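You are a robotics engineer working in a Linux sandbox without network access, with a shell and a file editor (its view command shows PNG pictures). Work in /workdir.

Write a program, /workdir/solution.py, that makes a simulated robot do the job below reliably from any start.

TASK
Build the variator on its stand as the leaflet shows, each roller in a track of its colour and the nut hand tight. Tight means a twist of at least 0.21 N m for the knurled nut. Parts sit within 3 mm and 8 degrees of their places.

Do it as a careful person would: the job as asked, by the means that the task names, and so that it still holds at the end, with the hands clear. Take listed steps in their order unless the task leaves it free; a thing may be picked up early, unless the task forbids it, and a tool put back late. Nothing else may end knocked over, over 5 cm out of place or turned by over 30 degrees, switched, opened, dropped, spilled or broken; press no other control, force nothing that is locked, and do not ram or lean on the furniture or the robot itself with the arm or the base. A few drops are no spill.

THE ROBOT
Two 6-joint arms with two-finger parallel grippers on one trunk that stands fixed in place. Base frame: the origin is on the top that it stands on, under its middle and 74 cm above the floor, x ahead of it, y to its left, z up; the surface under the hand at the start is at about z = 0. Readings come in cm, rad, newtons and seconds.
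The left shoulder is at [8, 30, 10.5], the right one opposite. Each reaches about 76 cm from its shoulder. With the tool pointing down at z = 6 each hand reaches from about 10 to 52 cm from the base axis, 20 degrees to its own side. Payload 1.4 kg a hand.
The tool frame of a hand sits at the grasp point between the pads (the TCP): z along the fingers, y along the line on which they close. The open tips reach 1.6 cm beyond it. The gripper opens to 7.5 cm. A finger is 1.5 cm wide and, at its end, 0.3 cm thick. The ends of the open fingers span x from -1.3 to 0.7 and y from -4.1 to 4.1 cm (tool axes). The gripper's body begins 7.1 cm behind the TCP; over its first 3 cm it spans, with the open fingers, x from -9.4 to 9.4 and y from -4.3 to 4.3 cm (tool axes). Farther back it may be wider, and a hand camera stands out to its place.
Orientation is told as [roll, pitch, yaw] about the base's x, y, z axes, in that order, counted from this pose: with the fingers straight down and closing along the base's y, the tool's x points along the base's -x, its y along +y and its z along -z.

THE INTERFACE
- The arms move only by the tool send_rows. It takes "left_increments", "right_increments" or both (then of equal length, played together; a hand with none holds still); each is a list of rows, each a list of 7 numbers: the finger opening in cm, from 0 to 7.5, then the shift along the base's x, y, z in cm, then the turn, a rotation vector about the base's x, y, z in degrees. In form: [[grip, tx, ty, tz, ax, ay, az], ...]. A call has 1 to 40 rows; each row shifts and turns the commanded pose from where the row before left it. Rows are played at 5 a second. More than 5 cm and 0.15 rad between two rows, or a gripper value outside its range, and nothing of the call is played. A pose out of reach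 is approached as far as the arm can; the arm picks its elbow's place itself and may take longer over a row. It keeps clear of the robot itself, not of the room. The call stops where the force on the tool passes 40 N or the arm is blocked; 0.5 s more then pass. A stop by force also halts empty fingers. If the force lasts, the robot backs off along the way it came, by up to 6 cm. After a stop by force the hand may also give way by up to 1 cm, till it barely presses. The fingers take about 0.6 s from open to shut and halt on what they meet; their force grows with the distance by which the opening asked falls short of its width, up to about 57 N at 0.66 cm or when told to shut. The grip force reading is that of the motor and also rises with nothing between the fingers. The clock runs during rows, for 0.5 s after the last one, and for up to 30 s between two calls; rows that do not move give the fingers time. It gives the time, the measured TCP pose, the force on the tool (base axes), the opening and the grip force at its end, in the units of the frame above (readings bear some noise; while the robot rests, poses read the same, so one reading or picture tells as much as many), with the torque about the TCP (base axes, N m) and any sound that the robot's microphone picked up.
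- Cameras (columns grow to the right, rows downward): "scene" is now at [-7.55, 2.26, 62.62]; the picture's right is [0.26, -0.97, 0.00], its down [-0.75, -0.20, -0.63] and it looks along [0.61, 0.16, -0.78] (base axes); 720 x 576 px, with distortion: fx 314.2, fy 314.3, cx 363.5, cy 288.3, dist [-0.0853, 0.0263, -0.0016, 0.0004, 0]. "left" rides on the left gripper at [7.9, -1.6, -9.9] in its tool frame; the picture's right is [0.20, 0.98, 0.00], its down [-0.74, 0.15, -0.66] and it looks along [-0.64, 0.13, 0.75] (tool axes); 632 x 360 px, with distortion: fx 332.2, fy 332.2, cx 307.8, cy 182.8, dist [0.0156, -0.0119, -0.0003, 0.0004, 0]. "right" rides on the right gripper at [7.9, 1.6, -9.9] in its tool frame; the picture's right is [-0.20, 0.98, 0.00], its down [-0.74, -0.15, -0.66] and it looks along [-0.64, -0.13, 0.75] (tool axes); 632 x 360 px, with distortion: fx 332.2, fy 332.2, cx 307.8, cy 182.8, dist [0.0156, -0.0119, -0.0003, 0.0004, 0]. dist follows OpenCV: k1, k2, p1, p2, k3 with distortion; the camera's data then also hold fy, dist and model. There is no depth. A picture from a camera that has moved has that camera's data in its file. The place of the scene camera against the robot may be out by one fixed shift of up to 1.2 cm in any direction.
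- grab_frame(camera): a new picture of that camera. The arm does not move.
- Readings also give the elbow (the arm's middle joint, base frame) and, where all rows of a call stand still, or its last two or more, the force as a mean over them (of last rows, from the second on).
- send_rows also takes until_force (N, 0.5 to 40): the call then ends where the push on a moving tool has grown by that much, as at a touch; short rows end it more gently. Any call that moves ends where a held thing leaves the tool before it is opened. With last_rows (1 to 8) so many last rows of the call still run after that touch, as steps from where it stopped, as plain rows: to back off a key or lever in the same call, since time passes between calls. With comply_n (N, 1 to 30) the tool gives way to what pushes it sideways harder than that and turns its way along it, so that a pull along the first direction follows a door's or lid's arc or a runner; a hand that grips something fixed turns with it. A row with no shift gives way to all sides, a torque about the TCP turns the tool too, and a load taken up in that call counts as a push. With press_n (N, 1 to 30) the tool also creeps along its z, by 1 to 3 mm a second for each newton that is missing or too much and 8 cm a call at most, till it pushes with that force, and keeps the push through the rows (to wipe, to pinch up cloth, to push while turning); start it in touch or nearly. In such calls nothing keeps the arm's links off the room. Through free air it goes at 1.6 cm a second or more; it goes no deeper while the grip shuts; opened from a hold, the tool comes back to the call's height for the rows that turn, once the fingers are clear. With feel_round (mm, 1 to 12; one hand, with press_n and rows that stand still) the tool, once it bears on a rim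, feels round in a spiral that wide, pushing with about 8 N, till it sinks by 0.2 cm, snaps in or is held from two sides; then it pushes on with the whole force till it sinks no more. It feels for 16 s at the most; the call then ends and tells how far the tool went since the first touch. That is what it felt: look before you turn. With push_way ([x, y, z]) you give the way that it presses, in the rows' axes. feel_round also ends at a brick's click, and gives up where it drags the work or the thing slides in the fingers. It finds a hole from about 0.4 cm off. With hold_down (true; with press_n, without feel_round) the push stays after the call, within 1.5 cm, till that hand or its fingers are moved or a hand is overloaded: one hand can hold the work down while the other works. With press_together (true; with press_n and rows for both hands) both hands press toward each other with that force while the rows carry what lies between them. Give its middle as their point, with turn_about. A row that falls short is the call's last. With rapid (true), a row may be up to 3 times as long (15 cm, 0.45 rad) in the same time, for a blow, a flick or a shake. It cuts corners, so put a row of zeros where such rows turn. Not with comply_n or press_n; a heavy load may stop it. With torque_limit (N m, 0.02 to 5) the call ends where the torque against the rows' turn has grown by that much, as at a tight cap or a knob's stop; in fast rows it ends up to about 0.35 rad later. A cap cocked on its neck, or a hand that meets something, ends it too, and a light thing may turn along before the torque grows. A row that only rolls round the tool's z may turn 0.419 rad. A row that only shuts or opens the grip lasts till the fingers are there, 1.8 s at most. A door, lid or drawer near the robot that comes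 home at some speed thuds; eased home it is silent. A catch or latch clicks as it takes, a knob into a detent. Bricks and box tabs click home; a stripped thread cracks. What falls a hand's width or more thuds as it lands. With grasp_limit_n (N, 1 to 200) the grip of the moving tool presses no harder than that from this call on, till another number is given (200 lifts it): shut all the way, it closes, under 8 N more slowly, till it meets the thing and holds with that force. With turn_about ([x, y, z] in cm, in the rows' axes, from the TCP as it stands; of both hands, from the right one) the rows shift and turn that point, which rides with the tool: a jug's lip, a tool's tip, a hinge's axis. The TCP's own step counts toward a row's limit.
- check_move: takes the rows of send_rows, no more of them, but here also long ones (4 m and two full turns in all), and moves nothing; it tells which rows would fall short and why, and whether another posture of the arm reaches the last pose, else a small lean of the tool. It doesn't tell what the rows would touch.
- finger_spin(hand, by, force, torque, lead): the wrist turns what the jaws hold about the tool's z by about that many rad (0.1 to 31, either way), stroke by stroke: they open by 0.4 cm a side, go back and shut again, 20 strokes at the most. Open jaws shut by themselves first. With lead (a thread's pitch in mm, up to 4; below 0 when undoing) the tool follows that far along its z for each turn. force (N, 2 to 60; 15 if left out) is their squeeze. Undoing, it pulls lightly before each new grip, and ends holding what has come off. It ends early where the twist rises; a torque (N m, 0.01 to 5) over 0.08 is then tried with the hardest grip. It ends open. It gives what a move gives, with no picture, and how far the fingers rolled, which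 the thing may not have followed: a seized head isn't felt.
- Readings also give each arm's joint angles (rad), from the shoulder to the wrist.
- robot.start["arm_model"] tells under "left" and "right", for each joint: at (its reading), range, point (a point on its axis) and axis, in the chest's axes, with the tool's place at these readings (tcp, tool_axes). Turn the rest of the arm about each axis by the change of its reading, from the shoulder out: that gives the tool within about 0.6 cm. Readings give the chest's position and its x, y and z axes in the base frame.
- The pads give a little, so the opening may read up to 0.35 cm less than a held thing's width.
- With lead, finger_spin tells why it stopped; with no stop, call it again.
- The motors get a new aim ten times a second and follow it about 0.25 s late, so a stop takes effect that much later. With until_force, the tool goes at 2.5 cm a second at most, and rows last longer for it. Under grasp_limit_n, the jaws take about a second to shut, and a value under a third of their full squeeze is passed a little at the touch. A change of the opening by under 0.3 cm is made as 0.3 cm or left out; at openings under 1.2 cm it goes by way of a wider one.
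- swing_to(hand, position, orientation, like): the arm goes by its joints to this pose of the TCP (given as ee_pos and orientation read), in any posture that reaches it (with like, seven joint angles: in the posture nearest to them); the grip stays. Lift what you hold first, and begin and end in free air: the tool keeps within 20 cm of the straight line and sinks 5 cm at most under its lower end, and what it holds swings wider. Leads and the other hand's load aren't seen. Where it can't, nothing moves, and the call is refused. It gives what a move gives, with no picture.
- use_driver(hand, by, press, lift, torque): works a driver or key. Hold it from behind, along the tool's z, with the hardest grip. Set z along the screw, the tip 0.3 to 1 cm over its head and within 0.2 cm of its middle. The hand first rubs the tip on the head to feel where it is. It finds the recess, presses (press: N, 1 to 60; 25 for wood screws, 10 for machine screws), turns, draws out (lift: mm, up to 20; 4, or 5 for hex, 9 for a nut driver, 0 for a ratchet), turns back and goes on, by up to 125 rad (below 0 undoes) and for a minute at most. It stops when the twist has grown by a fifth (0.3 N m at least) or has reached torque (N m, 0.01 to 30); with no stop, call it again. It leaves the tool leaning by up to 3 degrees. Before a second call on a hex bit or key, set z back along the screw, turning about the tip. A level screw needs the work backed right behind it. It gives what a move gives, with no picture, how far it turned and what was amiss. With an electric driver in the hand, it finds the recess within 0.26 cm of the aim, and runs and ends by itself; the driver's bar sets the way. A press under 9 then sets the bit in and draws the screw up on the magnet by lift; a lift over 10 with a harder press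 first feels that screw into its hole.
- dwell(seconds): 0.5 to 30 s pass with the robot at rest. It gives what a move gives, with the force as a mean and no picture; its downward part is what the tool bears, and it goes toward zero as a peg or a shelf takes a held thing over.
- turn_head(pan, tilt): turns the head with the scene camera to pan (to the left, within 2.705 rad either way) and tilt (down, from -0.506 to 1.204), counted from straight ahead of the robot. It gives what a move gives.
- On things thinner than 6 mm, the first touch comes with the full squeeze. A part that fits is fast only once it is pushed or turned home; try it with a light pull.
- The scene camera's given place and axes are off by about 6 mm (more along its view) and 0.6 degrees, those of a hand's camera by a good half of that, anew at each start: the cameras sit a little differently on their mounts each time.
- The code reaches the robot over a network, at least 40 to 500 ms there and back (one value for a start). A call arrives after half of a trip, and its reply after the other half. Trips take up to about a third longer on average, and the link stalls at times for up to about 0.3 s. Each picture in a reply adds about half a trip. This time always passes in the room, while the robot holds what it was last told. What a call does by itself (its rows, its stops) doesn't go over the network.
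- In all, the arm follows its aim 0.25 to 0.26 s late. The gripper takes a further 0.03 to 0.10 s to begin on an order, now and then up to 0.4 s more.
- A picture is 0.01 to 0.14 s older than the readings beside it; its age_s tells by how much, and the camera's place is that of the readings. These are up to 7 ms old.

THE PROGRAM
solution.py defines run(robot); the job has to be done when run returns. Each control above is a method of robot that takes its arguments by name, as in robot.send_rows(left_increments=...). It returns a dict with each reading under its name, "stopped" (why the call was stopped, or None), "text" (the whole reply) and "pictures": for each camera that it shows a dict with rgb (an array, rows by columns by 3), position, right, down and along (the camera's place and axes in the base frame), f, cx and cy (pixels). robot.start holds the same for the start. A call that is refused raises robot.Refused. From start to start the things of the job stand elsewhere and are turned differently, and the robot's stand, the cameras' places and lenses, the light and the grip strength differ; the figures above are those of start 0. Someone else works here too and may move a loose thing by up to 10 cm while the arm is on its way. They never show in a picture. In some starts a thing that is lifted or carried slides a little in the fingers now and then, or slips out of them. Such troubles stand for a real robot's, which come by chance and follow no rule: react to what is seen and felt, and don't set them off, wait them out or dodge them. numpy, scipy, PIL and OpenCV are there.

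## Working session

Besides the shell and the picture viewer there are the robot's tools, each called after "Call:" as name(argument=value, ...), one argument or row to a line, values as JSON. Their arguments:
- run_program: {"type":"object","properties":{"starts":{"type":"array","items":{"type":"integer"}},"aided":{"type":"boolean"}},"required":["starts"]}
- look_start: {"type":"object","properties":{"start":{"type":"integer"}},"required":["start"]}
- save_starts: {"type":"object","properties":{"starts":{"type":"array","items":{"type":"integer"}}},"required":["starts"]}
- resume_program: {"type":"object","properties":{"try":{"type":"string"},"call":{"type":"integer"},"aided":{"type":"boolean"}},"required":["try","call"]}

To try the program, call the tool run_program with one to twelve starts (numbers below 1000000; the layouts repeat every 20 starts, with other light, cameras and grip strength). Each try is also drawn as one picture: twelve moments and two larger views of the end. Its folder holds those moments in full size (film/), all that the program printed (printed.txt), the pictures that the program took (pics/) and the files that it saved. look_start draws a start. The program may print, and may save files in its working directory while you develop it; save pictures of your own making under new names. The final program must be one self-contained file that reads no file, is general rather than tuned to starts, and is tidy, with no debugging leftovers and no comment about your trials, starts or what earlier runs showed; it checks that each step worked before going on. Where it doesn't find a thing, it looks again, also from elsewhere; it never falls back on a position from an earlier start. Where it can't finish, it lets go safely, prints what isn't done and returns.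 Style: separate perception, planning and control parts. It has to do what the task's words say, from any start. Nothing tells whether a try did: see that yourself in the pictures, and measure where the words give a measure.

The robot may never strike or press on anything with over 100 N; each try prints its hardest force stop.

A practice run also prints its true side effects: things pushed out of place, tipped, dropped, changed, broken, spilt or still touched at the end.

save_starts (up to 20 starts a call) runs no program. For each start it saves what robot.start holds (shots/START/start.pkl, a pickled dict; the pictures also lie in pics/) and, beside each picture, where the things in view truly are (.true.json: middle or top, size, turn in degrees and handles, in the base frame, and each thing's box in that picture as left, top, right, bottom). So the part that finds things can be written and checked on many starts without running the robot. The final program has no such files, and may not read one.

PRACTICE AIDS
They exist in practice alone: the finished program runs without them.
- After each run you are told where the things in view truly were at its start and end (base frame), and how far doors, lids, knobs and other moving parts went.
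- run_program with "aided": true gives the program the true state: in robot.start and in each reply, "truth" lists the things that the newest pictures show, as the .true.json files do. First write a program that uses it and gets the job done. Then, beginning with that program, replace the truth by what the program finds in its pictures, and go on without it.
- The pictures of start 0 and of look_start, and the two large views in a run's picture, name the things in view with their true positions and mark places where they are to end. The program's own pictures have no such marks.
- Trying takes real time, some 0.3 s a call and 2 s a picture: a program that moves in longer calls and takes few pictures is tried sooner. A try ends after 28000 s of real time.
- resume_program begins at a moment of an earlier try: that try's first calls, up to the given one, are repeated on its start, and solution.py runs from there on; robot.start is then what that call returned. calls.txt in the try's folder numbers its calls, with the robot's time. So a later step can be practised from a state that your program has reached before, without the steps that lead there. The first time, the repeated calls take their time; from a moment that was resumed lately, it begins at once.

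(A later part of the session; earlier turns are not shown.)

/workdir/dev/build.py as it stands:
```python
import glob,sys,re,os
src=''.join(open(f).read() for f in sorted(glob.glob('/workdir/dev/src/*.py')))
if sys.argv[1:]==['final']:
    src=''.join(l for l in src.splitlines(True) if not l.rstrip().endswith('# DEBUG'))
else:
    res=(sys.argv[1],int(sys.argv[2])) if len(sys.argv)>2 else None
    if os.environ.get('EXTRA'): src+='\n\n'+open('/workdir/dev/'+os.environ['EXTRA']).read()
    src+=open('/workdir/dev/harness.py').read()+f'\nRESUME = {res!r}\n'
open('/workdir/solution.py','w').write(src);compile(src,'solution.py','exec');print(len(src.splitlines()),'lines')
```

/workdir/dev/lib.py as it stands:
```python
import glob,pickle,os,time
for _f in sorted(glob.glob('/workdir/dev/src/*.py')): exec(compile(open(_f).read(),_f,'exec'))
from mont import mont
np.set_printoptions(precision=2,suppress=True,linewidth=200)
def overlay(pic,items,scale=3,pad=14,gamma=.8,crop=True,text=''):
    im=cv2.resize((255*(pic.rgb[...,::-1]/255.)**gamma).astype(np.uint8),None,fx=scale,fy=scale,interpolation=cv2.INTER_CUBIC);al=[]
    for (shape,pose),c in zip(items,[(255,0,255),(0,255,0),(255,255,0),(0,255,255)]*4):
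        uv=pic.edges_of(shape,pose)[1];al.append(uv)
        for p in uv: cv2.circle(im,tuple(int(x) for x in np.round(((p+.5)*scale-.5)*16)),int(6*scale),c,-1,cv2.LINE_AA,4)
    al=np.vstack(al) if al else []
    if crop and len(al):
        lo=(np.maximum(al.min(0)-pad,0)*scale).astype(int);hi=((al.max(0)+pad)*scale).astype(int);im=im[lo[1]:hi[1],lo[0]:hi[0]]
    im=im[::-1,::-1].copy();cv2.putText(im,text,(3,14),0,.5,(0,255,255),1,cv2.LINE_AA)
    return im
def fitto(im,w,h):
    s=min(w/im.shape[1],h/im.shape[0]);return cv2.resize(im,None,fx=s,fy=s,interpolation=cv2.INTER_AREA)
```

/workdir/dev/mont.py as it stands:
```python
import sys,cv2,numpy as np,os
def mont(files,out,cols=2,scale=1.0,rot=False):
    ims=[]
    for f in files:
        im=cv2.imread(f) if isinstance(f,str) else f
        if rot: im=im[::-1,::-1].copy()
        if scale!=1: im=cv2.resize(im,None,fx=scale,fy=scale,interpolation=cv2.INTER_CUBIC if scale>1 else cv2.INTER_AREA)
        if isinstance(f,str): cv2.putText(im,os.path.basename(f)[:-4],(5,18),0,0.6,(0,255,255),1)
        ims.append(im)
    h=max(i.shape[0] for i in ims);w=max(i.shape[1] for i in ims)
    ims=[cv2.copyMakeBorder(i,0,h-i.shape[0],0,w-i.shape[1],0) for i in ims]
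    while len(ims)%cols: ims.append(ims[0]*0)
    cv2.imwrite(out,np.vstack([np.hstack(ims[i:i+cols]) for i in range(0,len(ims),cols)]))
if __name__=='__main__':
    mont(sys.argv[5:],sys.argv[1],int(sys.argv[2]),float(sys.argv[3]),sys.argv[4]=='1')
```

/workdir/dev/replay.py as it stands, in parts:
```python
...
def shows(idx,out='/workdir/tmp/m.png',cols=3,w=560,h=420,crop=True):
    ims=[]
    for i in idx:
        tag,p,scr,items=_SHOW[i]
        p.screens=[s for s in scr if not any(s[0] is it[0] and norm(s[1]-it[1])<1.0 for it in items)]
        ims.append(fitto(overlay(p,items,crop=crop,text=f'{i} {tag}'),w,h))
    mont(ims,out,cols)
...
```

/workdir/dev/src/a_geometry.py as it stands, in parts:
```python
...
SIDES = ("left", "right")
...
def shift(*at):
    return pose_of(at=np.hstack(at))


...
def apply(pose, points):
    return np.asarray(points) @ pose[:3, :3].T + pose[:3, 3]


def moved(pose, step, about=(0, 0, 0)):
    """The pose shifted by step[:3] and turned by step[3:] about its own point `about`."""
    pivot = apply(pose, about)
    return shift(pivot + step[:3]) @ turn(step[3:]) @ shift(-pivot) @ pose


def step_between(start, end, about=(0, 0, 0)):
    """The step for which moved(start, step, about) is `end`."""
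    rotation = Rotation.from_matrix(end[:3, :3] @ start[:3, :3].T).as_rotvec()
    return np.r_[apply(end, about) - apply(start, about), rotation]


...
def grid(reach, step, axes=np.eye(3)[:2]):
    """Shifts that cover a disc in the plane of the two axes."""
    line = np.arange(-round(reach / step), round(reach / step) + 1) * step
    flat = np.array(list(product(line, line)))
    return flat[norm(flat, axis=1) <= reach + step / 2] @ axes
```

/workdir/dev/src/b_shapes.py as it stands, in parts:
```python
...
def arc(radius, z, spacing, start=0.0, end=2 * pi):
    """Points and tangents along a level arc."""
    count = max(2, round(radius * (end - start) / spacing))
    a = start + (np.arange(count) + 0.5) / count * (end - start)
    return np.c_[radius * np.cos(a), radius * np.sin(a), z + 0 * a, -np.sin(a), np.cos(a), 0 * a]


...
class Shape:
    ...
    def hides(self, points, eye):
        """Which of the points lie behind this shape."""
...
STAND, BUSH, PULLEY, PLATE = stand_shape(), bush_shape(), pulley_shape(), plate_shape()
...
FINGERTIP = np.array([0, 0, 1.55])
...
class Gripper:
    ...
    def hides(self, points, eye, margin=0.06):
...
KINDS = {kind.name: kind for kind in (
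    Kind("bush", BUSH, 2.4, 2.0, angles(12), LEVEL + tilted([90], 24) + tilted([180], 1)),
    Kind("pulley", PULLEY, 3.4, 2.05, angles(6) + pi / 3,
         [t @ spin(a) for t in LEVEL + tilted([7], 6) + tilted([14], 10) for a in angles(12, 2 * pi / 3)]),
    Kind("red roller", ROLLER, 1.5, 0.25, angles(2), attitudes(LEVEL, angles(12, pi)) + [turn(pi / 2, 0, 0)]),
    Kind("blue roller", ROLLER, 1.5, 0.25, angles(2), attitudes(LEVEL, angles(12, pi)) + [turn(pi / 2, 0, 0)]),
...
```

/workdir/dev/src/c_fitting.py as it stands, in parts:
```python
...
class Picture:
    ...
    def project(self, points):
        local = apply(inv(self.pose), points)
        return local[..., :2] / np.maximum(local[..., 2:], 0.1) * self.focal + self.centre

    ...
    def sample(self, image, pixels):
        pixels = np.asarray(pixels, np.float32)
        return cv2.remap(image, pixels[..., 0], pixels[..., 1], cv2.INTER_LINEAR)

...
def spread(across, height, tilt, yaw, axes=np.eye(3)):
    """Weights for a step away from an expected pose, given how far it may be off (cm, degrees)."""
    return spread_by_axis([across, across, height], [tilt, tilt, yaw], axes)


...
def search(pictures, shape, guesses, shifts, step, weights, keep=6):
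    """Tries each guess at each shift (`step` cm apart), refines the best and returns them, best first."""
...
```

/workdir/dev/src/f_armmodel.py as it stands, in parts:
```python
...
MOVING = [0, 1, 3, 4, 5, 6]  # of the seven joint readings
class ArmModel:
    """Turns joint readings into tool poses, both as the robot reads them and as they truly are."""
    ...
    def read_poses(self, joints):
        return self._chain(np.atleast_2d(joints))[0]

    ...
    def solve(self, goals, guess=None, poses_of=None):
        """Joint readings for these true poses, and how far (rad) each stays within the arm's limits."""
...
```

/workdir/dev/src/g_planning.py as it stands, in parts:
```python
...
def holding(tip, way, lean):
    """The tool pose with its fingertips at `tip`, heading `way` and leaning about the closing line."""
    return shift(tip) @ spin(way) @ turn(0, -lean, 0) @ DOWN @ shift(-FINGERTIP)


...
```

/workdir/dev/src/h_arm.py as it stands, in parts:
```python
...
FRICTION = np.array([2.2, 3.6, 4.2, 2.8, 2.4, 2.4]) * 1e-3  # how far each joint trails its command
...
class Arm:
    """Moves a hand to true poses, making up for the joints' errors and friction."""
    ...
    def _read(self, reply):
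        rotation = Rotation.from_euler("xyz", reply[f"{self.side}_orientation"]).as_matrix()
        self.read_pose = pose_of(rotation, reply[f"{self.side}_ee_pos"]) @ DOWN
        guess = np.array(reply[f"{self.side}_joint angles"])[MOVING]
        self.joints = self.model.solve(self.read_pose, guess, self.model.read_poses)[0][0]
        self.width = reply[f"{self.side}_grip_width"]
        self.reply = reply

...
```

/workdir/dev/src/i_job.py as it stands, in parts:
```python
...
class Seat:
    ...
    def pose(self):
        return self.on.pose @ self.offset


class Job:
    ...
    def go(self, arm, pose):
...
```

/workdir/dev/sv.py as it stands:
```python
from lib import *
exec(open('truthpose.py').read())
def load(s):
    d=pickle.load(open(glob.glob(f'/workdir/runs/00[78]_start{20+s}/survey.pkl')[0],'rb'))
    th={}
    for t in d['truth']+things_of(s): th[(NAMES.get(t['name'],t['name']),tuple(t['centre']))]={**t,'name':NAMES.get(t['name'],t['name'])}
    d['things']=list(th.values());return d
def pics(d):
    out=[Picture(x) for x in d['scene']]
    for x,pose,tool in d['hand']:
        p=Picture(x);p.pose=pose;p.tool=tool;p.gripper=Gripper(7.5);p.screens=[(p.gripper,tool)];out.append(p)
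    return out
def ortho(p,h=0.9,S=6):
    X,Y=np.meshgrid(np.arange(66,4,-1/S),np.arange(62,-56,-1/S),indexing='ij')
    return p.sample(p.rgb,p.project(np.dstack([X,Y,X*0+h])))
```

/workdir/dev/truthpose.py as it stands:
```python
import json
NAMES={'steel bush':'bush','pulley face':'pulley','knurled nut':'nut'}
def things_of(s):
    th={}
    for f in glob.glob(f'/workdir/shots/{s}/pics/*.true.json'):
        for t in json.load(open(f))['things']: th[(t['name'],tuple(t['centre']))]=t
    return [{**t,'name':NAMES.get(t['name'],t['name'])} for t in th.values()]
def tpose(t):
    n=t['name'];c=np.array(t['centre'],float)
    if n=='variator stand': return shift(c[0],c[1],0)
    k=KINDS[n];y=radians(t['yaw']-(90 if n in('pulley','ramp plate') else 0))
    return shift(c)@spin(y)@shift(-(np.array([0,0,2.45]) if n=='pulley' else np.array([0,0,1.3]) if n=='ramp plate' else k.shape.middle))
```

View /workdir/tmp/m.png

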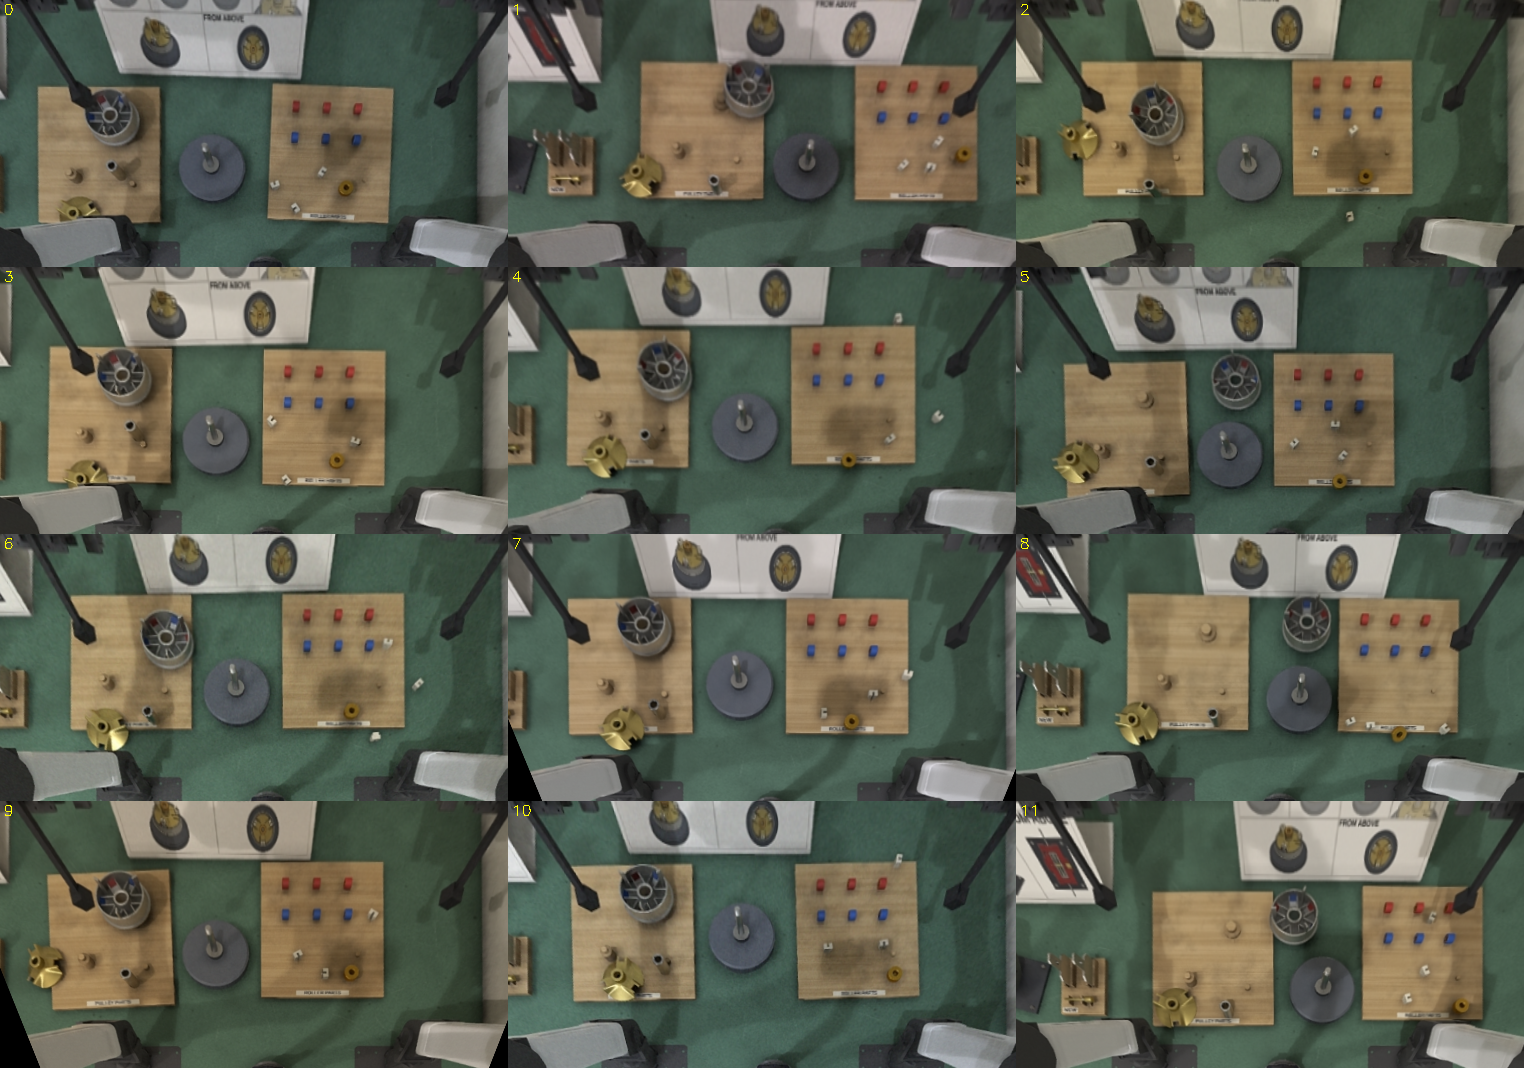

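View /workdir/tmp/m2.png

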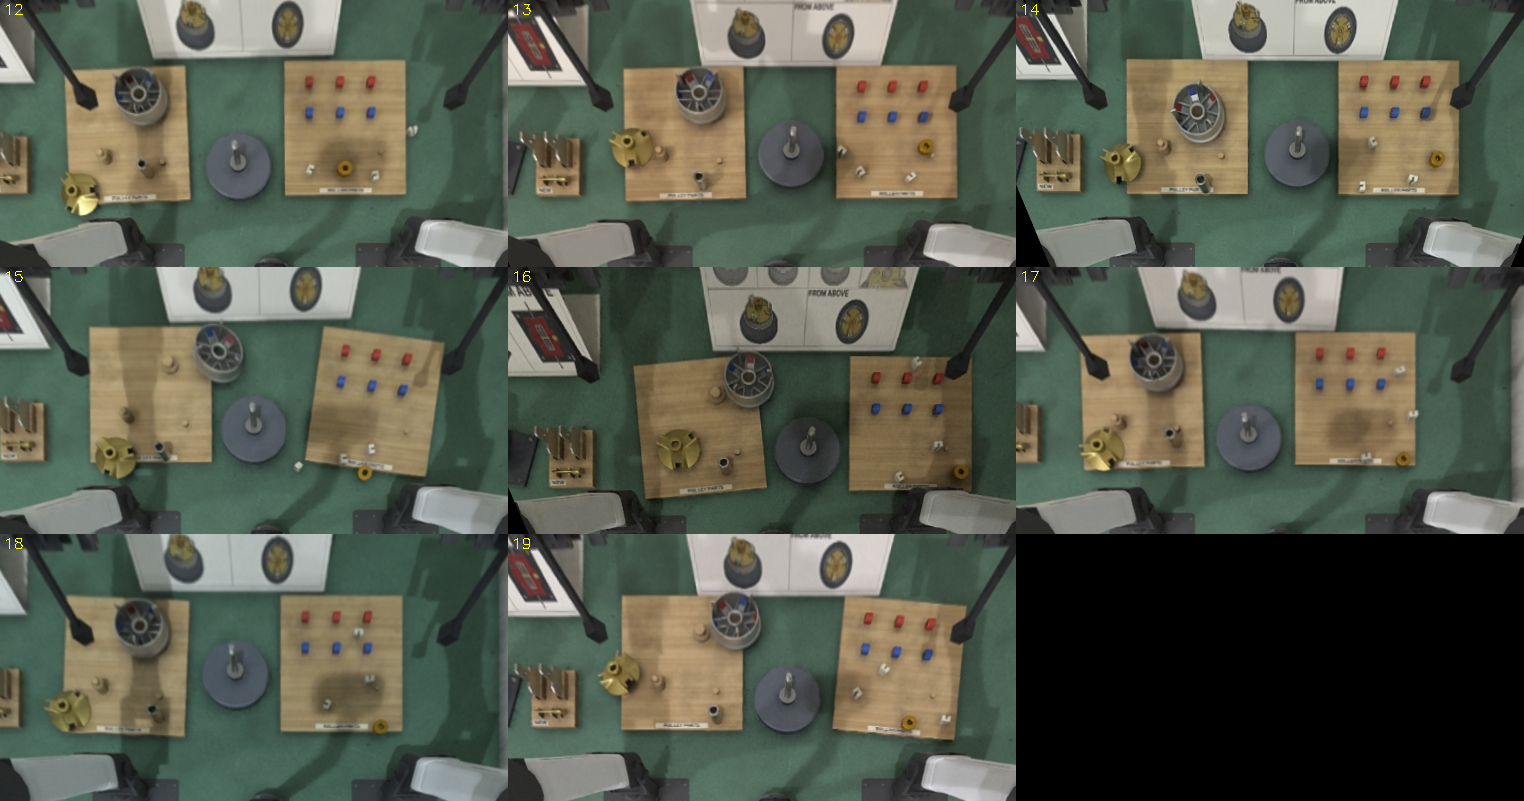

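```bash
cd /workdir/dev; cat > p3.py <<'E'
from sv import *
import matplotlib
E
python -c "import matplotlib" 2>&1; cat > p3.py <<'E'
from sv import *
import collections
def feats(rgb):
    l=np.log(rgb.astype(np.float32)+8);return np.stack([l[...,0]-l[...,1],(l[...,0]+l[...,1])/2-l[...,2],l.mean(-1)],-1)
st=collections.defaultdict(list)
for s in range(20):
    d=load(s);P=pics(d);T=d['things'];S=tpose([t for t in T if t['name']=='variator stand'][0])
    for i,p in enumerate(P):
        if i in(1,2): continue
        if i==0:
            f=search([p],STAND,[S],grid(3,0.3),0.3,spread(3,0.01,0.01,1))[0];p.pose=shift(S[:3,3]-f.pose[:3,3])@p.pose
        F=feats(p.rgb);o=feats(ortho(p,S=1));m=o[(o[...,0]<-0.2)&(o[...,2]>3)];mat=np.median(m,0)
        c='s' if i==0 else 'h';st[c+' matabs'].append(mat)
        def add(n,pts):
            uv=p.project(pts);ok=p.shows(uv)
            for sc,pl in p.screens: ok&=~sc.hides(apply(inv(pl),pts),apply(inv(pl),p.pose[:3,3]),0.3)
            if ok.all() and norm(pts[0]-p.pose[:3,3])<(200 if i==0 else 38): st[c+' '+n].append(np.median(p.sample(F,uv[None])[0],0)-mat)
        for t in T:
            n=t['name'];c0=np.array(t['centre'])
            if n=='variator stand': add(n,arc(5,2.1,.5)[:,:3]+S[:3,3])
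            elif n=='ramp plate': add(n,arc(2.5,0,.5)[:,:3]+c0)
            elif n=='pulley': add(n,arc(3.5,0,.5)[:,:3]+c0)
            elif n=='nut': add(n,arc(1.1,.7,.2)[:,:3]+c0)
            elif n=='bush': add(n,arc(.9,1.9,.2)[:,:3]+c0)
            elif 'board' in n: add('wood',arc(8,0,1)[:,:3]+[c0[0],c0[1],.9])
            elif n=='slide piece': add(n,arc(.55,.6,.2)[:,:3]+c0)
            elif n in KINDS: add(n,arc(.3,.3,.2)[:,:3]+c0)
for k in sorted(st):
    v=np.array(st[k]);print(k.ljust(18),len(v),*[np.percentile(v[:,j],[3,50,97]) for j in range(3)])
E
python p3.py
```

```text
Traceback (most recent call last):
  File "<string>", line 1, in <module>
    import matplotlib
ModuleNotFoundError: No module named 'matplotlib'
h blue roller      120 [-0.12 -0.08 -0.02] [-0.76 -0.7  -0.61] [-0.2   0.17  0.38]
h bush             17 [0.26 0.28 0.34] [0.02 0.05 0.19] [-0.08  0.39  0.51]
h matabs           120 [-0.33 -0.25 -0.22] [-0.08  0.03  0.11] [4.44 4.61 4.84]
h nut              17 [0.49 0.49 0.52] [1.09 1.14 1.17] [-0.05 -0.01  0.12]
h pulley           6 [0.25 0.26 0.27] [0.03 0.04 0.05] [-0.29 -0.15 -0.05]
h ramp plate       8 [0.36 0.36 0.37] [0.54 0.56 0.56] [0.17 0.24 0.33]
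h red roller       38 [0.95 1.06 1.15] [0.35 0.44 0.53] [-0.27  0.11  0.3 ]
h slide piece      89 [0.24 0.28 0.32] [0.02 0.09 0.18] [0.37 0.69 0.91]
h variator stand   18 [0.2  0.21 0.21] [-0.12 -0.11 -0.09] [-0.05  0.02  0.13]
s blue roller      60 [-0.09 -0.04  0.24] [-0.75 -0.67 -0.33] [-0.16  0.07  0.18]
s bush             20 [0.28 0.31 0.35] [0.07 0.1  0.21] [0.02 0.25 0.4 ]
s matabs           20 [-0.3  -0.25 -0.21] [-0.03  0.03  0.12] [4.24 4.42 4.51]
s nut              20 [0.48 0.5  0.53] [0.93 1.   1.1 ] [-0.22 -0.03  0.08]
s pulley           20 [0.25 0.26 0.27] [0.01 0.03 0.06] [-0.39 -0.16 -0.02]
s ramp plate       20 [0.35 0.37 0.38] [0.48 0.56 0.57] [0.18 0.24 0.4 ]
s red roller       60 [0.94 1.06 1.13] [0.45 0.5  0.59] [-0.24 -0.    0.06]
s slide piece      60 [0.26 0.29 0.34] [0.06 0.11 0.19] [0.25 0.61 0.85]
s variator stand   20 [0.21 0.21 0.22] [-0.12 -0.12 -0.1 ] [-0.04  0.11  0.14]
s wood             40 [0.4  0.41 0.42] [0.33 0.34 0.35] [0.25 0.34 0.51]
```

```bash
cd /workdir/dev; cat > p4.py <<'E'
from lib import *
L=pickle.load(open('../runs/006_start13/log.pkl','rb'))
class R: start=L[0]
A={s:Arm(R,s) for s in SIDES};cmd={s:A[s].read_pose.copy() for s in SIDES};prev={}
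rows=[]
for k,(n,kw,r) in enumerate(L[1:],1):
    if n!='send_rows': continue
    s='left' if 'left_increments' in kw else 'right';a=A[s]
    for row in kw[s+'_increments']: cmd[s]=moved(cmd[s],np.r_[row[1:4],radians(row[4:])])
    a._read(r);qc=a.model.solve(cmd[s],a.joints,a.model.read_poses)[0][0]
    if s in prev and (96<=k<=107 or 326<=k<=335 or 201<=k<=212): print(k,s[0],len(kw[s+'_increments']),'dcmd',np.round((qc-prev[s][0])*1e3,1),'dq',np.round((a.joints-prev[s][1])*1e3,1),'lag',np.round((qc-a.joints)*1e3,1))
    prev[s]=(qc,a.joints.copy())
E
python p4.py
```

```text
96 r 2 dcmd [ 0.8  2.8  3.9 -4.6  0.1 10. ] dq [ 1.2  5.3  1.2 -3.8 -0.8  3.8] lag [ 2.8  5.4  1.8 -1.7 -1.3  4.9]
97 r 2 dcmd [-4.8 -9.6  2.7 -0.9  5.7  1.3] dq [-0.2 -1.7  9.5 -5.1  5.1  4.5] lag [-1.8 -2.6 -5.1  2.5 -0.6  1.8]
98 r 2 dcmd [ -0.2  -0.8 -15.2   9.9  -9.   -7.9] dq [  0.3   1.4 -19.8  15.4  -6.3  -8.2] lag [-2.4 -4.8 -0.4 -3.  -3.4  2. ]
99 r 2 dcmd [ -0.6  -2.2  21.4 -16.7   6.9   9.9] dq [  0.3  -4.8  20.9 -19.9   2.2   8.5] lag [-3.2 -2.1  0.1  0.2  1.3  3.4]
101 r 5 dcmd [-13.8 -28.6   8.2  29.8  -8.1 -31.6] dq [-17.2 -23.6   3.9  25.1 -11.4 -29.3] lag [ 0.2 -7.2  4.4  4.9  4.7  1. ]
102 r 2 dcmd [ 7.8 -5.   4.3 -6.5 13.   7.3] dq [ 3.6 -1.9  1.5 -3.4  6.1  1.2] lag [  4.4 -10.3   7.2   1.8  11.6   7.1]
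103 r 2 dcmd [-0.2 -3.2  2.8  8.1  2.1  1.3] dq [ 3.9 -6.3  3.7 -0.3  8.3  7.1] lag [ 0.3 -7.2  6.2 10.2  5.4  1.3]
104 r 2 dcmd [ -8.5  10.4  -9.4   2.8 -11.  -10.7] dq [-5.1  0.6 -1.3  1.3 -4.7 -6.1] lag [-3.2  2.6 -1.9 11.7 -0.9 -3.3]
105 r 10 dcmd [  1.3   6.1  47.5 -46.5  -1.4   0.5] dq [  0.4   0.4  32.  -43.7  -0.9   1.8] lag [-2.3  8.3 13.6  8.9 -1.4 -4.6]
106 r 4 dcmd [ -0.3 -10.7 -47.2  48.   -0.1  -0.3] dq [ -0.7  -0.5 -28.7  39.9  -1.9  -2. ] lag [-1.9 -1.9 -4.9 17.   0.4 -2.9]
107 r 2 dcmd [ 5.7  9.9 -3.   5.3  6.1  5.3] dq [ 4.2  1.4 -4.8  6.5  2.5  1.8] lag [-0.4  6.6 -3.2 15.8  4.1  0.6]
201 r 2 dcmd [-6.3  2.8 -9.8  9.1  0.3  2.2] dq [-3.2  7.3 -9.3 10.3  3.2  6.5] lag [-1.8 -0.3  4.4 -9.3  2.3  0.2]
202 r 2 dcmd [  5.6 -11.6  16.4 -12.4  -7.7  -9.1] dq [  2.2  -8.7  19.7 -18.2  -5.8  -6.4] lag [ 1.7 -3.2  1.  -3.5  0.4 -2.6]
203 r 2 dcmd [ -5.4  11.5 -20.1  17.    7.8   6.9] dq [ -2.5   4.8 -18.5  18.7   6.    3. ] lag [-1.2  3.5 -0.6 -5.2  2.2  1.3]
204 r 2 dcmd [  5.9  -7.7  15.1 -12.9  -7.9  -5.7] dq [ 2.1  0.5  6.2 -9.9 -6.9 -3.2] lag [ 2.7 -4.7  8.3 -8.2  1.2 -1.3]
206 r 2 dcmd [-7.9 -5.2  5.3 -0.2 -0.8 -5.9] dq [-5.  -2.1  4.1 -0.1 -0.3 -6.6] lag [-0.3 -7.8  9.5 -8.3  0.8 -0.5]
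207 r 2 dcmd [ 5.9 -3.1  1.2 -0.1 -0.5  5.5] dq [  3.8 -10.6  12.8  -9.1  -0.9   1.1] lag [ 1.8 -0.3 -2.1  0.7  1.2  3.9]
208 r 2 dcmd [ -6.7  14.8 -20.   14.6   5.2  -5.2] dq [ -2.3   6.8 -16.4  13.3   3.3  -1.9] lag [-2.7  7.8 -5.7  2.   3.1  0.6]
209 r 2 dcmd [-0.1  0.8 13.2 -9.9 -7.7  6.3] dq [-1.6  6.3 -0.3 -0.3 -2.3  5.7] lag [-1.1  2.2  7.8 -7.6 -2.3  1.2]
210 r 8 dcmd [  1.8  -1.2  42.9 -46.   -0.5  -8.8] dq [  0.6  -2.   43.2 -48.2  -0.6  -6.8] lag [ 0.1  3.   7.4 -5.3 -2.2 -0.8]
211 r 5 dcmd [  0.2   5.1  30.8 -35.9   0.1   0.2] dq [  0.5  -2.1  18.3 -21.6   0.3  -0. ] lag [ -0.2  10.2  19.9 -19.6  -2.4  -0.5]
212 r 2 dcmd [ -0.9 -15.1 -20.5  17.6   0.1  -3.1] dq [-2.   0.7 -3.1  3.6 -2.1 -1.9] lag [ 0.9 -5.7  2.5 -5.5 -0.2 -1.8]
326 l 2 dcmd [10.   8.1 -9.1  7.   0.2 -4.3] dq [ 5.5  1.5 -5.1  4.7 -1.1 -7.2] lag [ 3.   4.1 -4.7  0.9 -3.4 -3.5]
327 l 2 dcmd [ 0.1 -7.9 12.9 -9.   6.1  7.7] dq [ 0.1 -0.5  2.6 -2.3  0.7  2. ] lag [ 3.  -3.2  5.5 -5.8  2.   2.2]
329 l 2 dcmd [ 4.8  9.2 -9.5  9.5  7.   3. ] dq [ 5.1  7.1 -4.6  5.4  5.1  3.7] lag [ 2.6 -1.1  0.6 -1.7  3.9  1.5]
330 l 2 dcmd [ -4.7 -12.3  11.8  -7.1   1.9  -5.5] dq [-2.1 -2.3  3.4 -2.4  2.4 -3.8] lag [  0.  -11.1   9.   -6.4   3.4  -0.2]
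331 l 2 dcmd [ 6.2 -2.8  0.   6.5 -5.3  7.9] dq [ 8.  -7.1  4.3  2.3  2.5  7.6] lag [-1.8 -6.7  4.7 -2.2 -4.4  0. ]
332 l 2 dcmd [-10.6  11.5 -12.7  -7.   -3.   -9.4] dq [-9.   4.9 -8.5 -8.3 -4.5 -8.8] lag [-3.4 -0.1  0.5 -0.9 -2.9 -0.5]
333 l 10 dcmd [  7.7   2.   53.2 -36.2   1.7   9.5] dq [  3.1  -4.6  51.2 -34.6  -2.1   2.3] lag [ 1.3  6.4  2.5 -2.6  0.9  6.7]
334 l 5 dcmd [  0.5   3.9  35.1 -39.    0.1   0.4] dq [  0.1 -12.5  20.7 -22.    1.8   1.9] lag [  1.7  22.8  16.9 -19.6  -0.7   5.2]
335 l 2 dcmd [ -5.  -30.1 -16.4  24.3  -2.2  -5.8] dq [-1.9 -5.4  2.6 -0.8 -2.2 -1.2] lag [-1.5 -2.  -2.1  5.5 -0.7  0.7]
```

```bash
cd /workdir/dev; cat > x_fric.py <<'E'
def _collect(self):
    rng=np.random.default_rng(0);out=[]
    for side,sg in(('right',-1),('left',1)):
        arm=self.arms[side]
        goal=holding(np.array([30,sg*0,12.0]),-sg*0.9,0.3)
        self.go(arm,goal)
        for n in (1,3,6,10):
            for k in range(12):
                g=moved(goal,np.r_[rng.normal(0,.15,3),rng.normal(0,.004,3)],FINGERTIP)
                q0=arm.joints.copy();c0=arm.command.copy();q=arm.model.solve(g,arm.wanted)[0][0]
                way=np.sign(q-q0);c1=c0+(q-q0)+FRICTION*(way-arm.way);arm.way=way
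                e=np.linspace(0,1,n+1)
                P=arm.model.read_poses(c0+(c1-c0)*e[:,None]);st=[step_between(a,b) for a,b in zip(P,P[1:])]
                arm._read(self.robot.send_rows(**{side+'_increments':[[7.5,*s[:3].tolist(),*np.degrees(s[3:]).tolist()] for s in st]}))
                q1=arm.joints.copy();arm.command=c1
                arm._read(self.robot.dwell(seconds=0.5));q2=arm.joints.copy()
                if k%4==3: arm._read(self.robot.dwell(seconds=2))
                out.append((side,n,q0,c0,q,c1,q1,q2,arm.joints.copy()));arm.wanted=arm.joints.copy()
    pickle.dump(out,open('fric.pkl','wb'))
Job.run=_collect
E
EXTRA=x_fric.py python build.py
```

```text
1236 lines
```

Call:
run_program(
  starts=[20,33],
  aided=true,
)

```text
start 20: the program ran to its end; ended at 373 s after 220 calls; force stops 0; side effects: none; picture: runs/009_start20/film.png
truly, at the start (base frame, cm): variator stand middle [25.8, 12.2, 4.6], turned -86.0 degrees; steel bush middle [24.3, 33.2, 2.9], turned -179.0 degrees; pulley face middle [35.7, 33.9, 3.9], turned -90.0 degrees; ramp plate middle [14.7, 42.6, 2.2], turned 30.0 degrees; red roller middle [39.5, -6.9, 1.9], turned -2.0 degrees; blue roller middle [32.5, -6.6, 1.9], turned -2.0 degrees; red roller middle [39.2, -13.9, 1.9], turned -2.0 degrees; blue roller middle [32.2, -13.6, 1.9], turned -2.0 degrees; red roller middle [38.9, -20.9, 1.9], turned -2.0 degrees; blue roller middle [31.9, -20.6, 1.9], turned -2.0 degrees; slide piece middle [21.7, -2.1, 1.7], turned 19.0 degrees; slide piece middle [16.4, -6.8, 1.7], turned 126.0 degrees; slide piece middle [24.6, -12.8, 1.7], turned -124.0 degrees; knurled nut middle [21.0, -18.2, 1.7], turned -92.0 degrees; pulley parts board middle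 [29.2, 38.4, 1.8], turned -90.0 degrees; roller parts board middle [29.6, -15.0, 0.8], turned -92.0 degrees
truly, at the end (base frame, cm): variator stand middle [25.8, 12.2, 4.6], turned -86.0 degrees; steel bush middle [24.3, 33.2, 2.9], turned -179.0 degrees; pulley face middle [35.7, 33.9, 3.9], turned -90.0 degrees; ramp plate middle [14.7, 42.6, 2.2], turned 30.0 degrees; red roller middle [39.5, -6.9, 1.9], turned -2.0 degrees; blue roller middle [32.5, -6.6, 1.9], turned -2.0 degrees; red roller middle [39.2, -13.9, 1.9], turned -2.0 degrees; blue roller middle [32.2, -13.6, 1.9], turned -2.0 degrees; red roller middle [38.9, -20.9, 1.9], turned -2.0 degrees; blue roller middle [31.9, -20.6, 1.9], turned -2.0 degrees; slide piece middle [21.7, -2.1, 1.7], turned 19.0 degrees; slide piece middle [16.4, -6.8, 1.7], turned 126.0 degrees; slide piece middle [24.6, -12.8, 1.7], turned -124.0 degrees; knurled nut middle [21.0, -18.2, 1.7], turned -92.0 degrees; roller parts board middle [29.6, -15.0, 0.8], turned -92.0 degrees; variator leaflet middle [57.3, 12.5, 13.3], turned -92.0 degrees
real 281 cpu 1 calls 221

start 33: the program ran to its end; ended at 336 s after 220 calls; force stops 0; side effects: none; picture: runs/009_start33/film.png
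truly, at the start (base frame, cm): variator stand middle [30.1, -2.9, 4.6], turned -91.0 degrees; steel bush middle [23.1, 17.3, 2.9], turned -73.0 degrees; pulley face middle [42.1, 17.5, 3.9], turned -89.0 degrees; ramp plate middle [31.8, 33.8, 2.2], turned 37.0 degrees; red roller middle [45.5, -19.0, 1.9], turned 0.0 degrees; blue roller middle [38.5, -19.0, 1.9], turned 0.0 degrees; red roller middle [45.5, -26.0, 1.9], turned 0.0 degrees; blue roller middle [38.5, -26.0, 1.9], turned 0.0 degrees; red roller middle [45.5, -33.0, 1.9], turned 0.0 degrees; blue roller middle [38.5, -33.0, 1.9], turned 0.0 degrees; slide piece middle [30.6, -14.4, 1.7], turned 149.0 degrees; slide piece middle [25.9, -18.7, 1.7], turned 123.0 degrees; slide piece middle [24.6, -30.1, 1.7], turned 39.0 degrees; knurled nut middle [31.6, -33.6, 1.7], turned 92.0 degrees; roller parts board middle [36.0, -27.5, 0.8], turned -90.0 degrees; pulley parts board middle [35.5, 21.8, 1.8], turned -89.0 degrees
truly, at the end (base frame, cm): variator stand middle [30.1, -2.9, 4.6], turned -91.0 degrees; steel bush middle [23.1, 17.3, 2.9], turned -73.0 degrees; pulley face middle [42.1, 17.5, 3.9], turned -89.0 degrees; ramp plate middle [31.8, 33.8, 2.2], turned 37.0 degrees; red roller middle [45.5, -19.0, 1.9], turned 0.0 degrees; blue roller middle [38.5, -19.0, 1.9], turned 0.0 degrees; red roller middle [45.5, -26.0, 1.9], turned 0.0 degrees; blue roller middle [38.5, -26.0, 1.9], turned 0.0 degrees; red roller middle [45.5, -33.0, 1.9], turned 0.0 degrees; blue roller middle [38.5, -33.0, 1.9], turned 0.0 degrees; slide piece middle [30.6, -14.4, 1.7], turned 149.0 degrees; slide piece middle [25.9, -18.7, 1.7], turned 123.0 degrees; slide piece middle [24.6, -30.1, 1.7], turned 39.0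 degrees; knurled nut middle [31.6, -33.6, 1.7], turned 92.0 degrees; roller parts board middle [36.0, -27.5, 0.8], turned -90.0 degrees; pulley parts board middle [35.5, 21.8, 1.8], turned -89.0 degrees
real 255 cpu 1 calls 221
```

```bash
cd /workdir/dev; cat > p5.py <<'E'
from lib import *
for s in (20,33):
    D=pickle.load(open(f'../runs/009_start{s}/fric.pkl','rb'));st=pickle.load(open(f'../runs/009_start{s}/log.pkl','rb'))[0]
    for side in SIDES:
        M=ArmModel(st,side)
        for n in(1,3,6,10):
            d=[x[2:] for x in D if x[0]==side and x[1]==n];q0,c0,q,c1,q1,q2,q3=[np.array(v) for v in zip(*d)]
            w=np.sign(q-q0);lag=(c1-q1)*1e3
            F=(lag*w).mean(0);res=lag-w*F
            e=np.array([step_between(a,b,FINGERTIP)[:3] for a,b in zip(M.read_poses(q),M.read_poses(q1))])
            print(s,side[0],n,'F',F.round(1),'sd',res.std(0).round(1),'creep',(np.abs(q2-q1).mean(0)*1e3).round(1),(np.abs(q3-q2)[3::4].mean(0)*1e3).round(1),'tip rms',np.sqrt((e**2).mean(0)))
E
python p5.py
```

```text
20 l 1 F [1.8 4.8 1.8 1.8 1.3 2.3] sd [1.4 2.2 3.4 1.8 2.1 2.3] creep [0.5 0.6 1.3 1.  0.8 0.4] [0.1 0.2 0.3 0.1 0.  0.1] tip rms [0.09 0.08 0.19]
20 l 3 F [1.7 4.1 1.4 1.5 2.2 2.3] sd [1.3 3.4 4.6 3.6 3.3 1.9] creep [0.6 0.7 0.7 0.8 0.7 0.5] [0.1 0.2 0.3 0.1 0.  0.1] tip rms [0.05 0.08 0.14]
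20 l 6 F [1.9 4.8 0.7 1.2 2.4 3.1] sd [1.2 3.6 5.6 4.6 1.1 1.4] creep [0.2 0.3 0.4 0.3 0.4 0.3] [0.  0.  0.3 0.3 0.  0. ] tip rms [0.07 0.08 0.17]
20 l 10 F [ 1.2  4.2 -0.5  0.2  1.8  1.8] sd [2.3 3.9 4.6 3.2 2.1 2.4] creep [0.4 0.3 0.7 0.5 0.6 0.2] [0.1 0.1 0.3 0.2 0.  0.1] tip rms [0.15 0.07 0.27]
20 r 1 F [1.1 5.  4.8 3.6 2.1 2.9] sd [1.2 4.  4.7 4.  1.8 2.5] creep [0.4 0.4 0.4 0.3 0.5 0.2] [0.2 0.3 0.5 0.2 0.1 0.2] tip rms [0.08 0.05 0.22]
20 r 3 F [2.6 5.6 4.1 2.9 3.1 3.3] sd [2.  2.4 3.8 3.1 2.6 3. ] creep [0.7 0.9 1.  1.  0.6 0.3] [0.1 0.1 0.4 0.3 0.  0.1] tip rms [0.1  0.07 0.13]
20 r 6 F [2.2 4.4 3.5 4.3 3.6 2.9] sd [1.4 2.8 4.3 3.8 2.3 2.3] creep [0.3 0.3 0.5 0.6 0.4 0.2] [0.1 0.1 0.  0.1 0.  0.1] tip rms [0.07 0.09 0.13]
20 r 10 F [2.3 5.3 2.5 3.1 3.1 3.4] sd [2.5 2.2 4.  3.6 3.5 2.5] creep [0.6 0.8 1.2 1.1 0.8 0.5] [0.2 0.1 0.1 0.  0.1 0.2] tip rms [0.1  0.11 0.15]
33 l 1 F [2.  4.2 3.9 2.7 1.5 1.7] sd [1.4 3.6 2.7 2.3 2.2 2.1] creep [0.3 0.5 0.7 0.7 0.7 0.4] [0.2 0.3 0.7 0.4 0.1 0.2] tip rms [0.08 0.04 0.15]
33 l 3 F [1.9 4.8 4.6 3.5 2.6 1.6] sd [2.7 3.4 2.8 2.4 2.5 2.3] creep [0.8 0.2 0.7 0.7 0.5 0.7] [0.2 0.7 1.  1.  0.  0.2] tip rms [0.12 0.06 0.18]
33 l 6 F [2.  4.7 3.3 2.9 2.7 2.2] sd [2.8 2.9 4.3 3.3 2.6 3.2] creep [0.7 0.2 0.5 0.4 0.5 0.5] [0.1 0.1 0.3 0.2 0.  0.1] tip rms [0.08 0.09 0.13]
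33 l 10 F [ 1.9  3.  -0.2  0.7  1.7  3. ] sd [1.4 3.3 6.  3.7 1.9 3. ] creep [0.5 0.4 0.6 0.8 0.2 0.2] [0.2 0.1 0.1 0.  0.1 0.2] tip rms [0.12 0.14 0.18]
33 r 1 F [1.  4.2 0.8 0.9 2.5 1.9] sd [1.7 4.2 6.1 4.2 1.4 2.4] creep [0.8 0.6 1.  1.  1.2 0.8] [0.1 0.2 0.4 0.2 0.  0.1] tip rms [0.08 0.08 0.18]
33 r 3 F [2.2 5.  2.2 1.1 2.3 2.8] sd [1.  3.4 5.  3.8 2.1 2.4] creep [0.2 0.4 0.7 0.5 0.5 0.3] [0.1 0.2 0.4 0.2 0.  0.1] tip rms [0.06 0.06 0.17]
33 r 6 F [1.8 3.6 3.5 2.1 2.  2.4] sd [1.4 3.4 3.9 3.6 2.1 2.6] creep [0.2 0.3 0.7 0.6 0.2 0.4] [0.1 0.1 0.1 0.  0.  0.1] tip rms [0.07 0.06 0.2 ]
33 r 10 F [3.9 3.9 2.8 4.4 3.5 3. ] sd [1.7 3.3 5.  3.5 3.1 2.5] creep [0.4 0.3 0.5 0.5 0.3 0.3] [0.1 0.1 0.3 0.2 0.  0.1] tip rms [0.08 0.08 0.2 ]
```

```bash
cd /workdir/dev; cat > p5.py <<'E'
from lib import *
s=33
D=pickle.load(open(f'../runs/009_start{s}/fric.pkl','rb'));L=pickle.load(open(f'../runs/009_start{s}/log.pkl','rb'))
R=[r for n,kw,r in L[1:] if n=='send_rows'];R=R[-96-0:] 
i=0
rs=[(kw,r) for n,kw,r in L[1:] if n=='send_rows' and 'right_increments' in kw][-48:]
for (side,n,q0,c0,q,c1,q1,q2,q3),(kw,r) in list(zip(D,rs))[24:44]:
    j=np.array(r['right_joint angles'])[MOVING]
    print(n,'dc',np.round((c1-c0)*1e3).astype(int),'dq',np.round((q1-q0)*1e3).astype(int),'lag',np.round((c1-q1)*1e3).astype(int),'read-derived',np.round((j-q1)*1e3,1))
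print(rs[30][1]['text'])
E
python p5.py
```

```text
6 dc [-12  -4  16 -18   4 -18] dq [ -6  -2  10 -11   4 -10] lag [ -3 -13  17 -13   3  -4] read-derived [ 3.6 -0.7  5.6 -6.6  5.2  9.3]
6 dc [  5   8 -14  10   2  14] dq [ 3 -1  6 -7  6  9] lag [-1 -4 -3  4 -1  1] read-derived [ -6.2   7.5 -28.5  26.3  -9.6 -12. ]
6 dc [ -8  11 -22  20  -7 -11] dq [ -7   7 -27  26  -8 -11] lag [-2  1  2 -1  0  1] read-derived [ 3.4 -5.4  5.9 -2.3  5.7 13.1]
6 dc [  8 -14  12  -6   8  16] dq [ 5 -3  6 -3  8 14] lag [  1 -10   8  -4   0   2] read-derived [ -4.2   3.9 -17.7   6.1  -9.5 -10.9]
6 dc [-12  19 -27  11 -17 -20] dq [ -7   4 -19   6 -11 -11] lag [-4  5 -1  0 -5 -7] read-derived [  3.2  -6.7  49.2 -39.2   5.8  -2. ]
6 dc [  8 -20  53 -40  13   5] dq [  2  -9  51 -41   5  -2] lag [ 1 -6  2  1  2  0] read-derived [  1.   -4.8 -26.5  38.5  -1.6  -7.2]
6 dc [  1  -2 -30  33  -5  -6] dq [  2  -4 -28  38  -1  -7] lag [ 0 -5  0 -4 -2  1] read-derived [ 10.   12.9  -3.6 -18.9  11.4  22.4]
6 dc [  8  16  -2 -18  16  25] dq [  9  15  -5 -17  13  23] lag [-1 -4  3 -5  0  3] read-derived [-10.2 -17.8  22.2  -8.2  -9.8  -9.6]
6 dc [-16 -21  25  -6 -16 -19] dq [-10 -18  24 -10  -8  -9] lag [-6 -7  4 -1 -6 -5] read-derived [ 6.7  2.8 -8.4 11.9  7.5 -4.3]
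6 dc [ 12  16 -19  14   9   0] dq [  7   7 -12  12   6  -4] lag [-1  4 -4  1 -3  1] read-derived [ -6.9  10.6 -15.7  13.4  -9.6  -2.2]
6 dc [-11  10 -14  12 -12  -6] dq [ -8  12 -16  14  -9  -2] lag [-4  3 -4  2 -6 -3] read-derived [  6.1   7.5   3.  -14.2  -3.1   3.8]
6 dc [ 12   2  11 -18  -1  12] dq [  5   8   4 -15  -3   3] lag [ 3 -3  4 -1 -4  6] read-derived [ -4.1 -32.2  23.9  -4.4  -5.   12.7]
10 dc [-13 -35  27 -10  -4   6] dq [ -6 -31  20  -1  -4  12] lag [-5 -7  7 -8 -4 -1] read-derived [  2.1  14.9 -16.6   9.1   5.9 -10.5]
10 dc [  8  22 -21  11   5 -13] dq [  2  14 -16   7   4 -11] lag [ 1  0  2 -4 -3 -4] read-derived [-1.3  1.7 18.8 -1.2 -0.6 -8.4]
10 dc [-8  2 10  7 -6 -8] dq [-4  1 19 -3 -2 -9] lag [-5  0 -6  4 -9 -3] read-derived [  8.6 -14.6  -2.6  -3.6  12.8  14.1]
10 dc [ 14 -24  12 -21  22  20] dq [  9 -13  -3  -4  11  14] lag [  0 -11   9 -13   2   3] read-derived [-10.1  16.4 -31.1  18.   -9.3  -2. ]
10 dc [-18  31 -45  32 -20 -16] dq [-10  18 -30  17 -10  -3] lag [-8  5 -7  3 -8 -9] read-derived [  8.9  10.2 -12.8   7.9   4.9  -1.2]
10 dc [17 11 -7  2 11 10] dq [  9  11 -13   7   4  -1] lag [ 0  5 -1 -2  0  2] read-derived [ -6.7 -14.8  26.3 -13.3  -0.7  -5.8]
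10 dc [-15 -26  35 -20  -9 -12] dq [ -7 -13  25 -13   0  -5] lag [ -8  -8   9 -10  -9  -5] read-derived [12.4  2.7 -0.7 -5.7  1.8 11. ]
10 dc [ 17  13 -13  -4  11  19] dq [12  3 -3 -6  0 11] lag [-3  2 -2 -7  1  3] read-derived [-3.5 -5.3 10.7  0.9 11.2  3.7]
time: 98.0
left_ee_pos: [39.84, 30.07, 22.34]
left_orientation: [0.01, -1.038, -0.005]
left_ft_force: [1.4, 0.1, -0.2]
left_torque: [0.02, 0.03, 0.01]
left_grip_width: 7.5
left_finger_force: 0.1
left_joint angles: [0.002, -0.452, 0.0, 2.1, 0.454, 1.578, -0.002]
left_elbow: [-3.51, 30.0, 34.3]
right_ee_pos: [29.75, 0.01, 13.42]
right_orientation: [-0.009, -0.305, 0.895]
right_ft_force: [2.3, 2.5, 1.1]
right_torque: [-0.02, 0.04, 0.05]
right_grip_width: 7.5
right_finger_force: 0.1
right_joint angles: [0.906, 0.311, 0.0, 1.419, 1.105, 1.581, 0.009]
right_elbow: [12.18, -22.09, 35.6]
right joints allow a turn about the tool's z of: [2.094, -2.094]
chest position: [-0.01, 0.0, 10.51]
chest axes: [[1.0, 0.0, 0.0], [0.0, 1.0, 0.0], [0.0, 0.0, 1.0]]
head pan, tilt: [0.11, 0.867]
```

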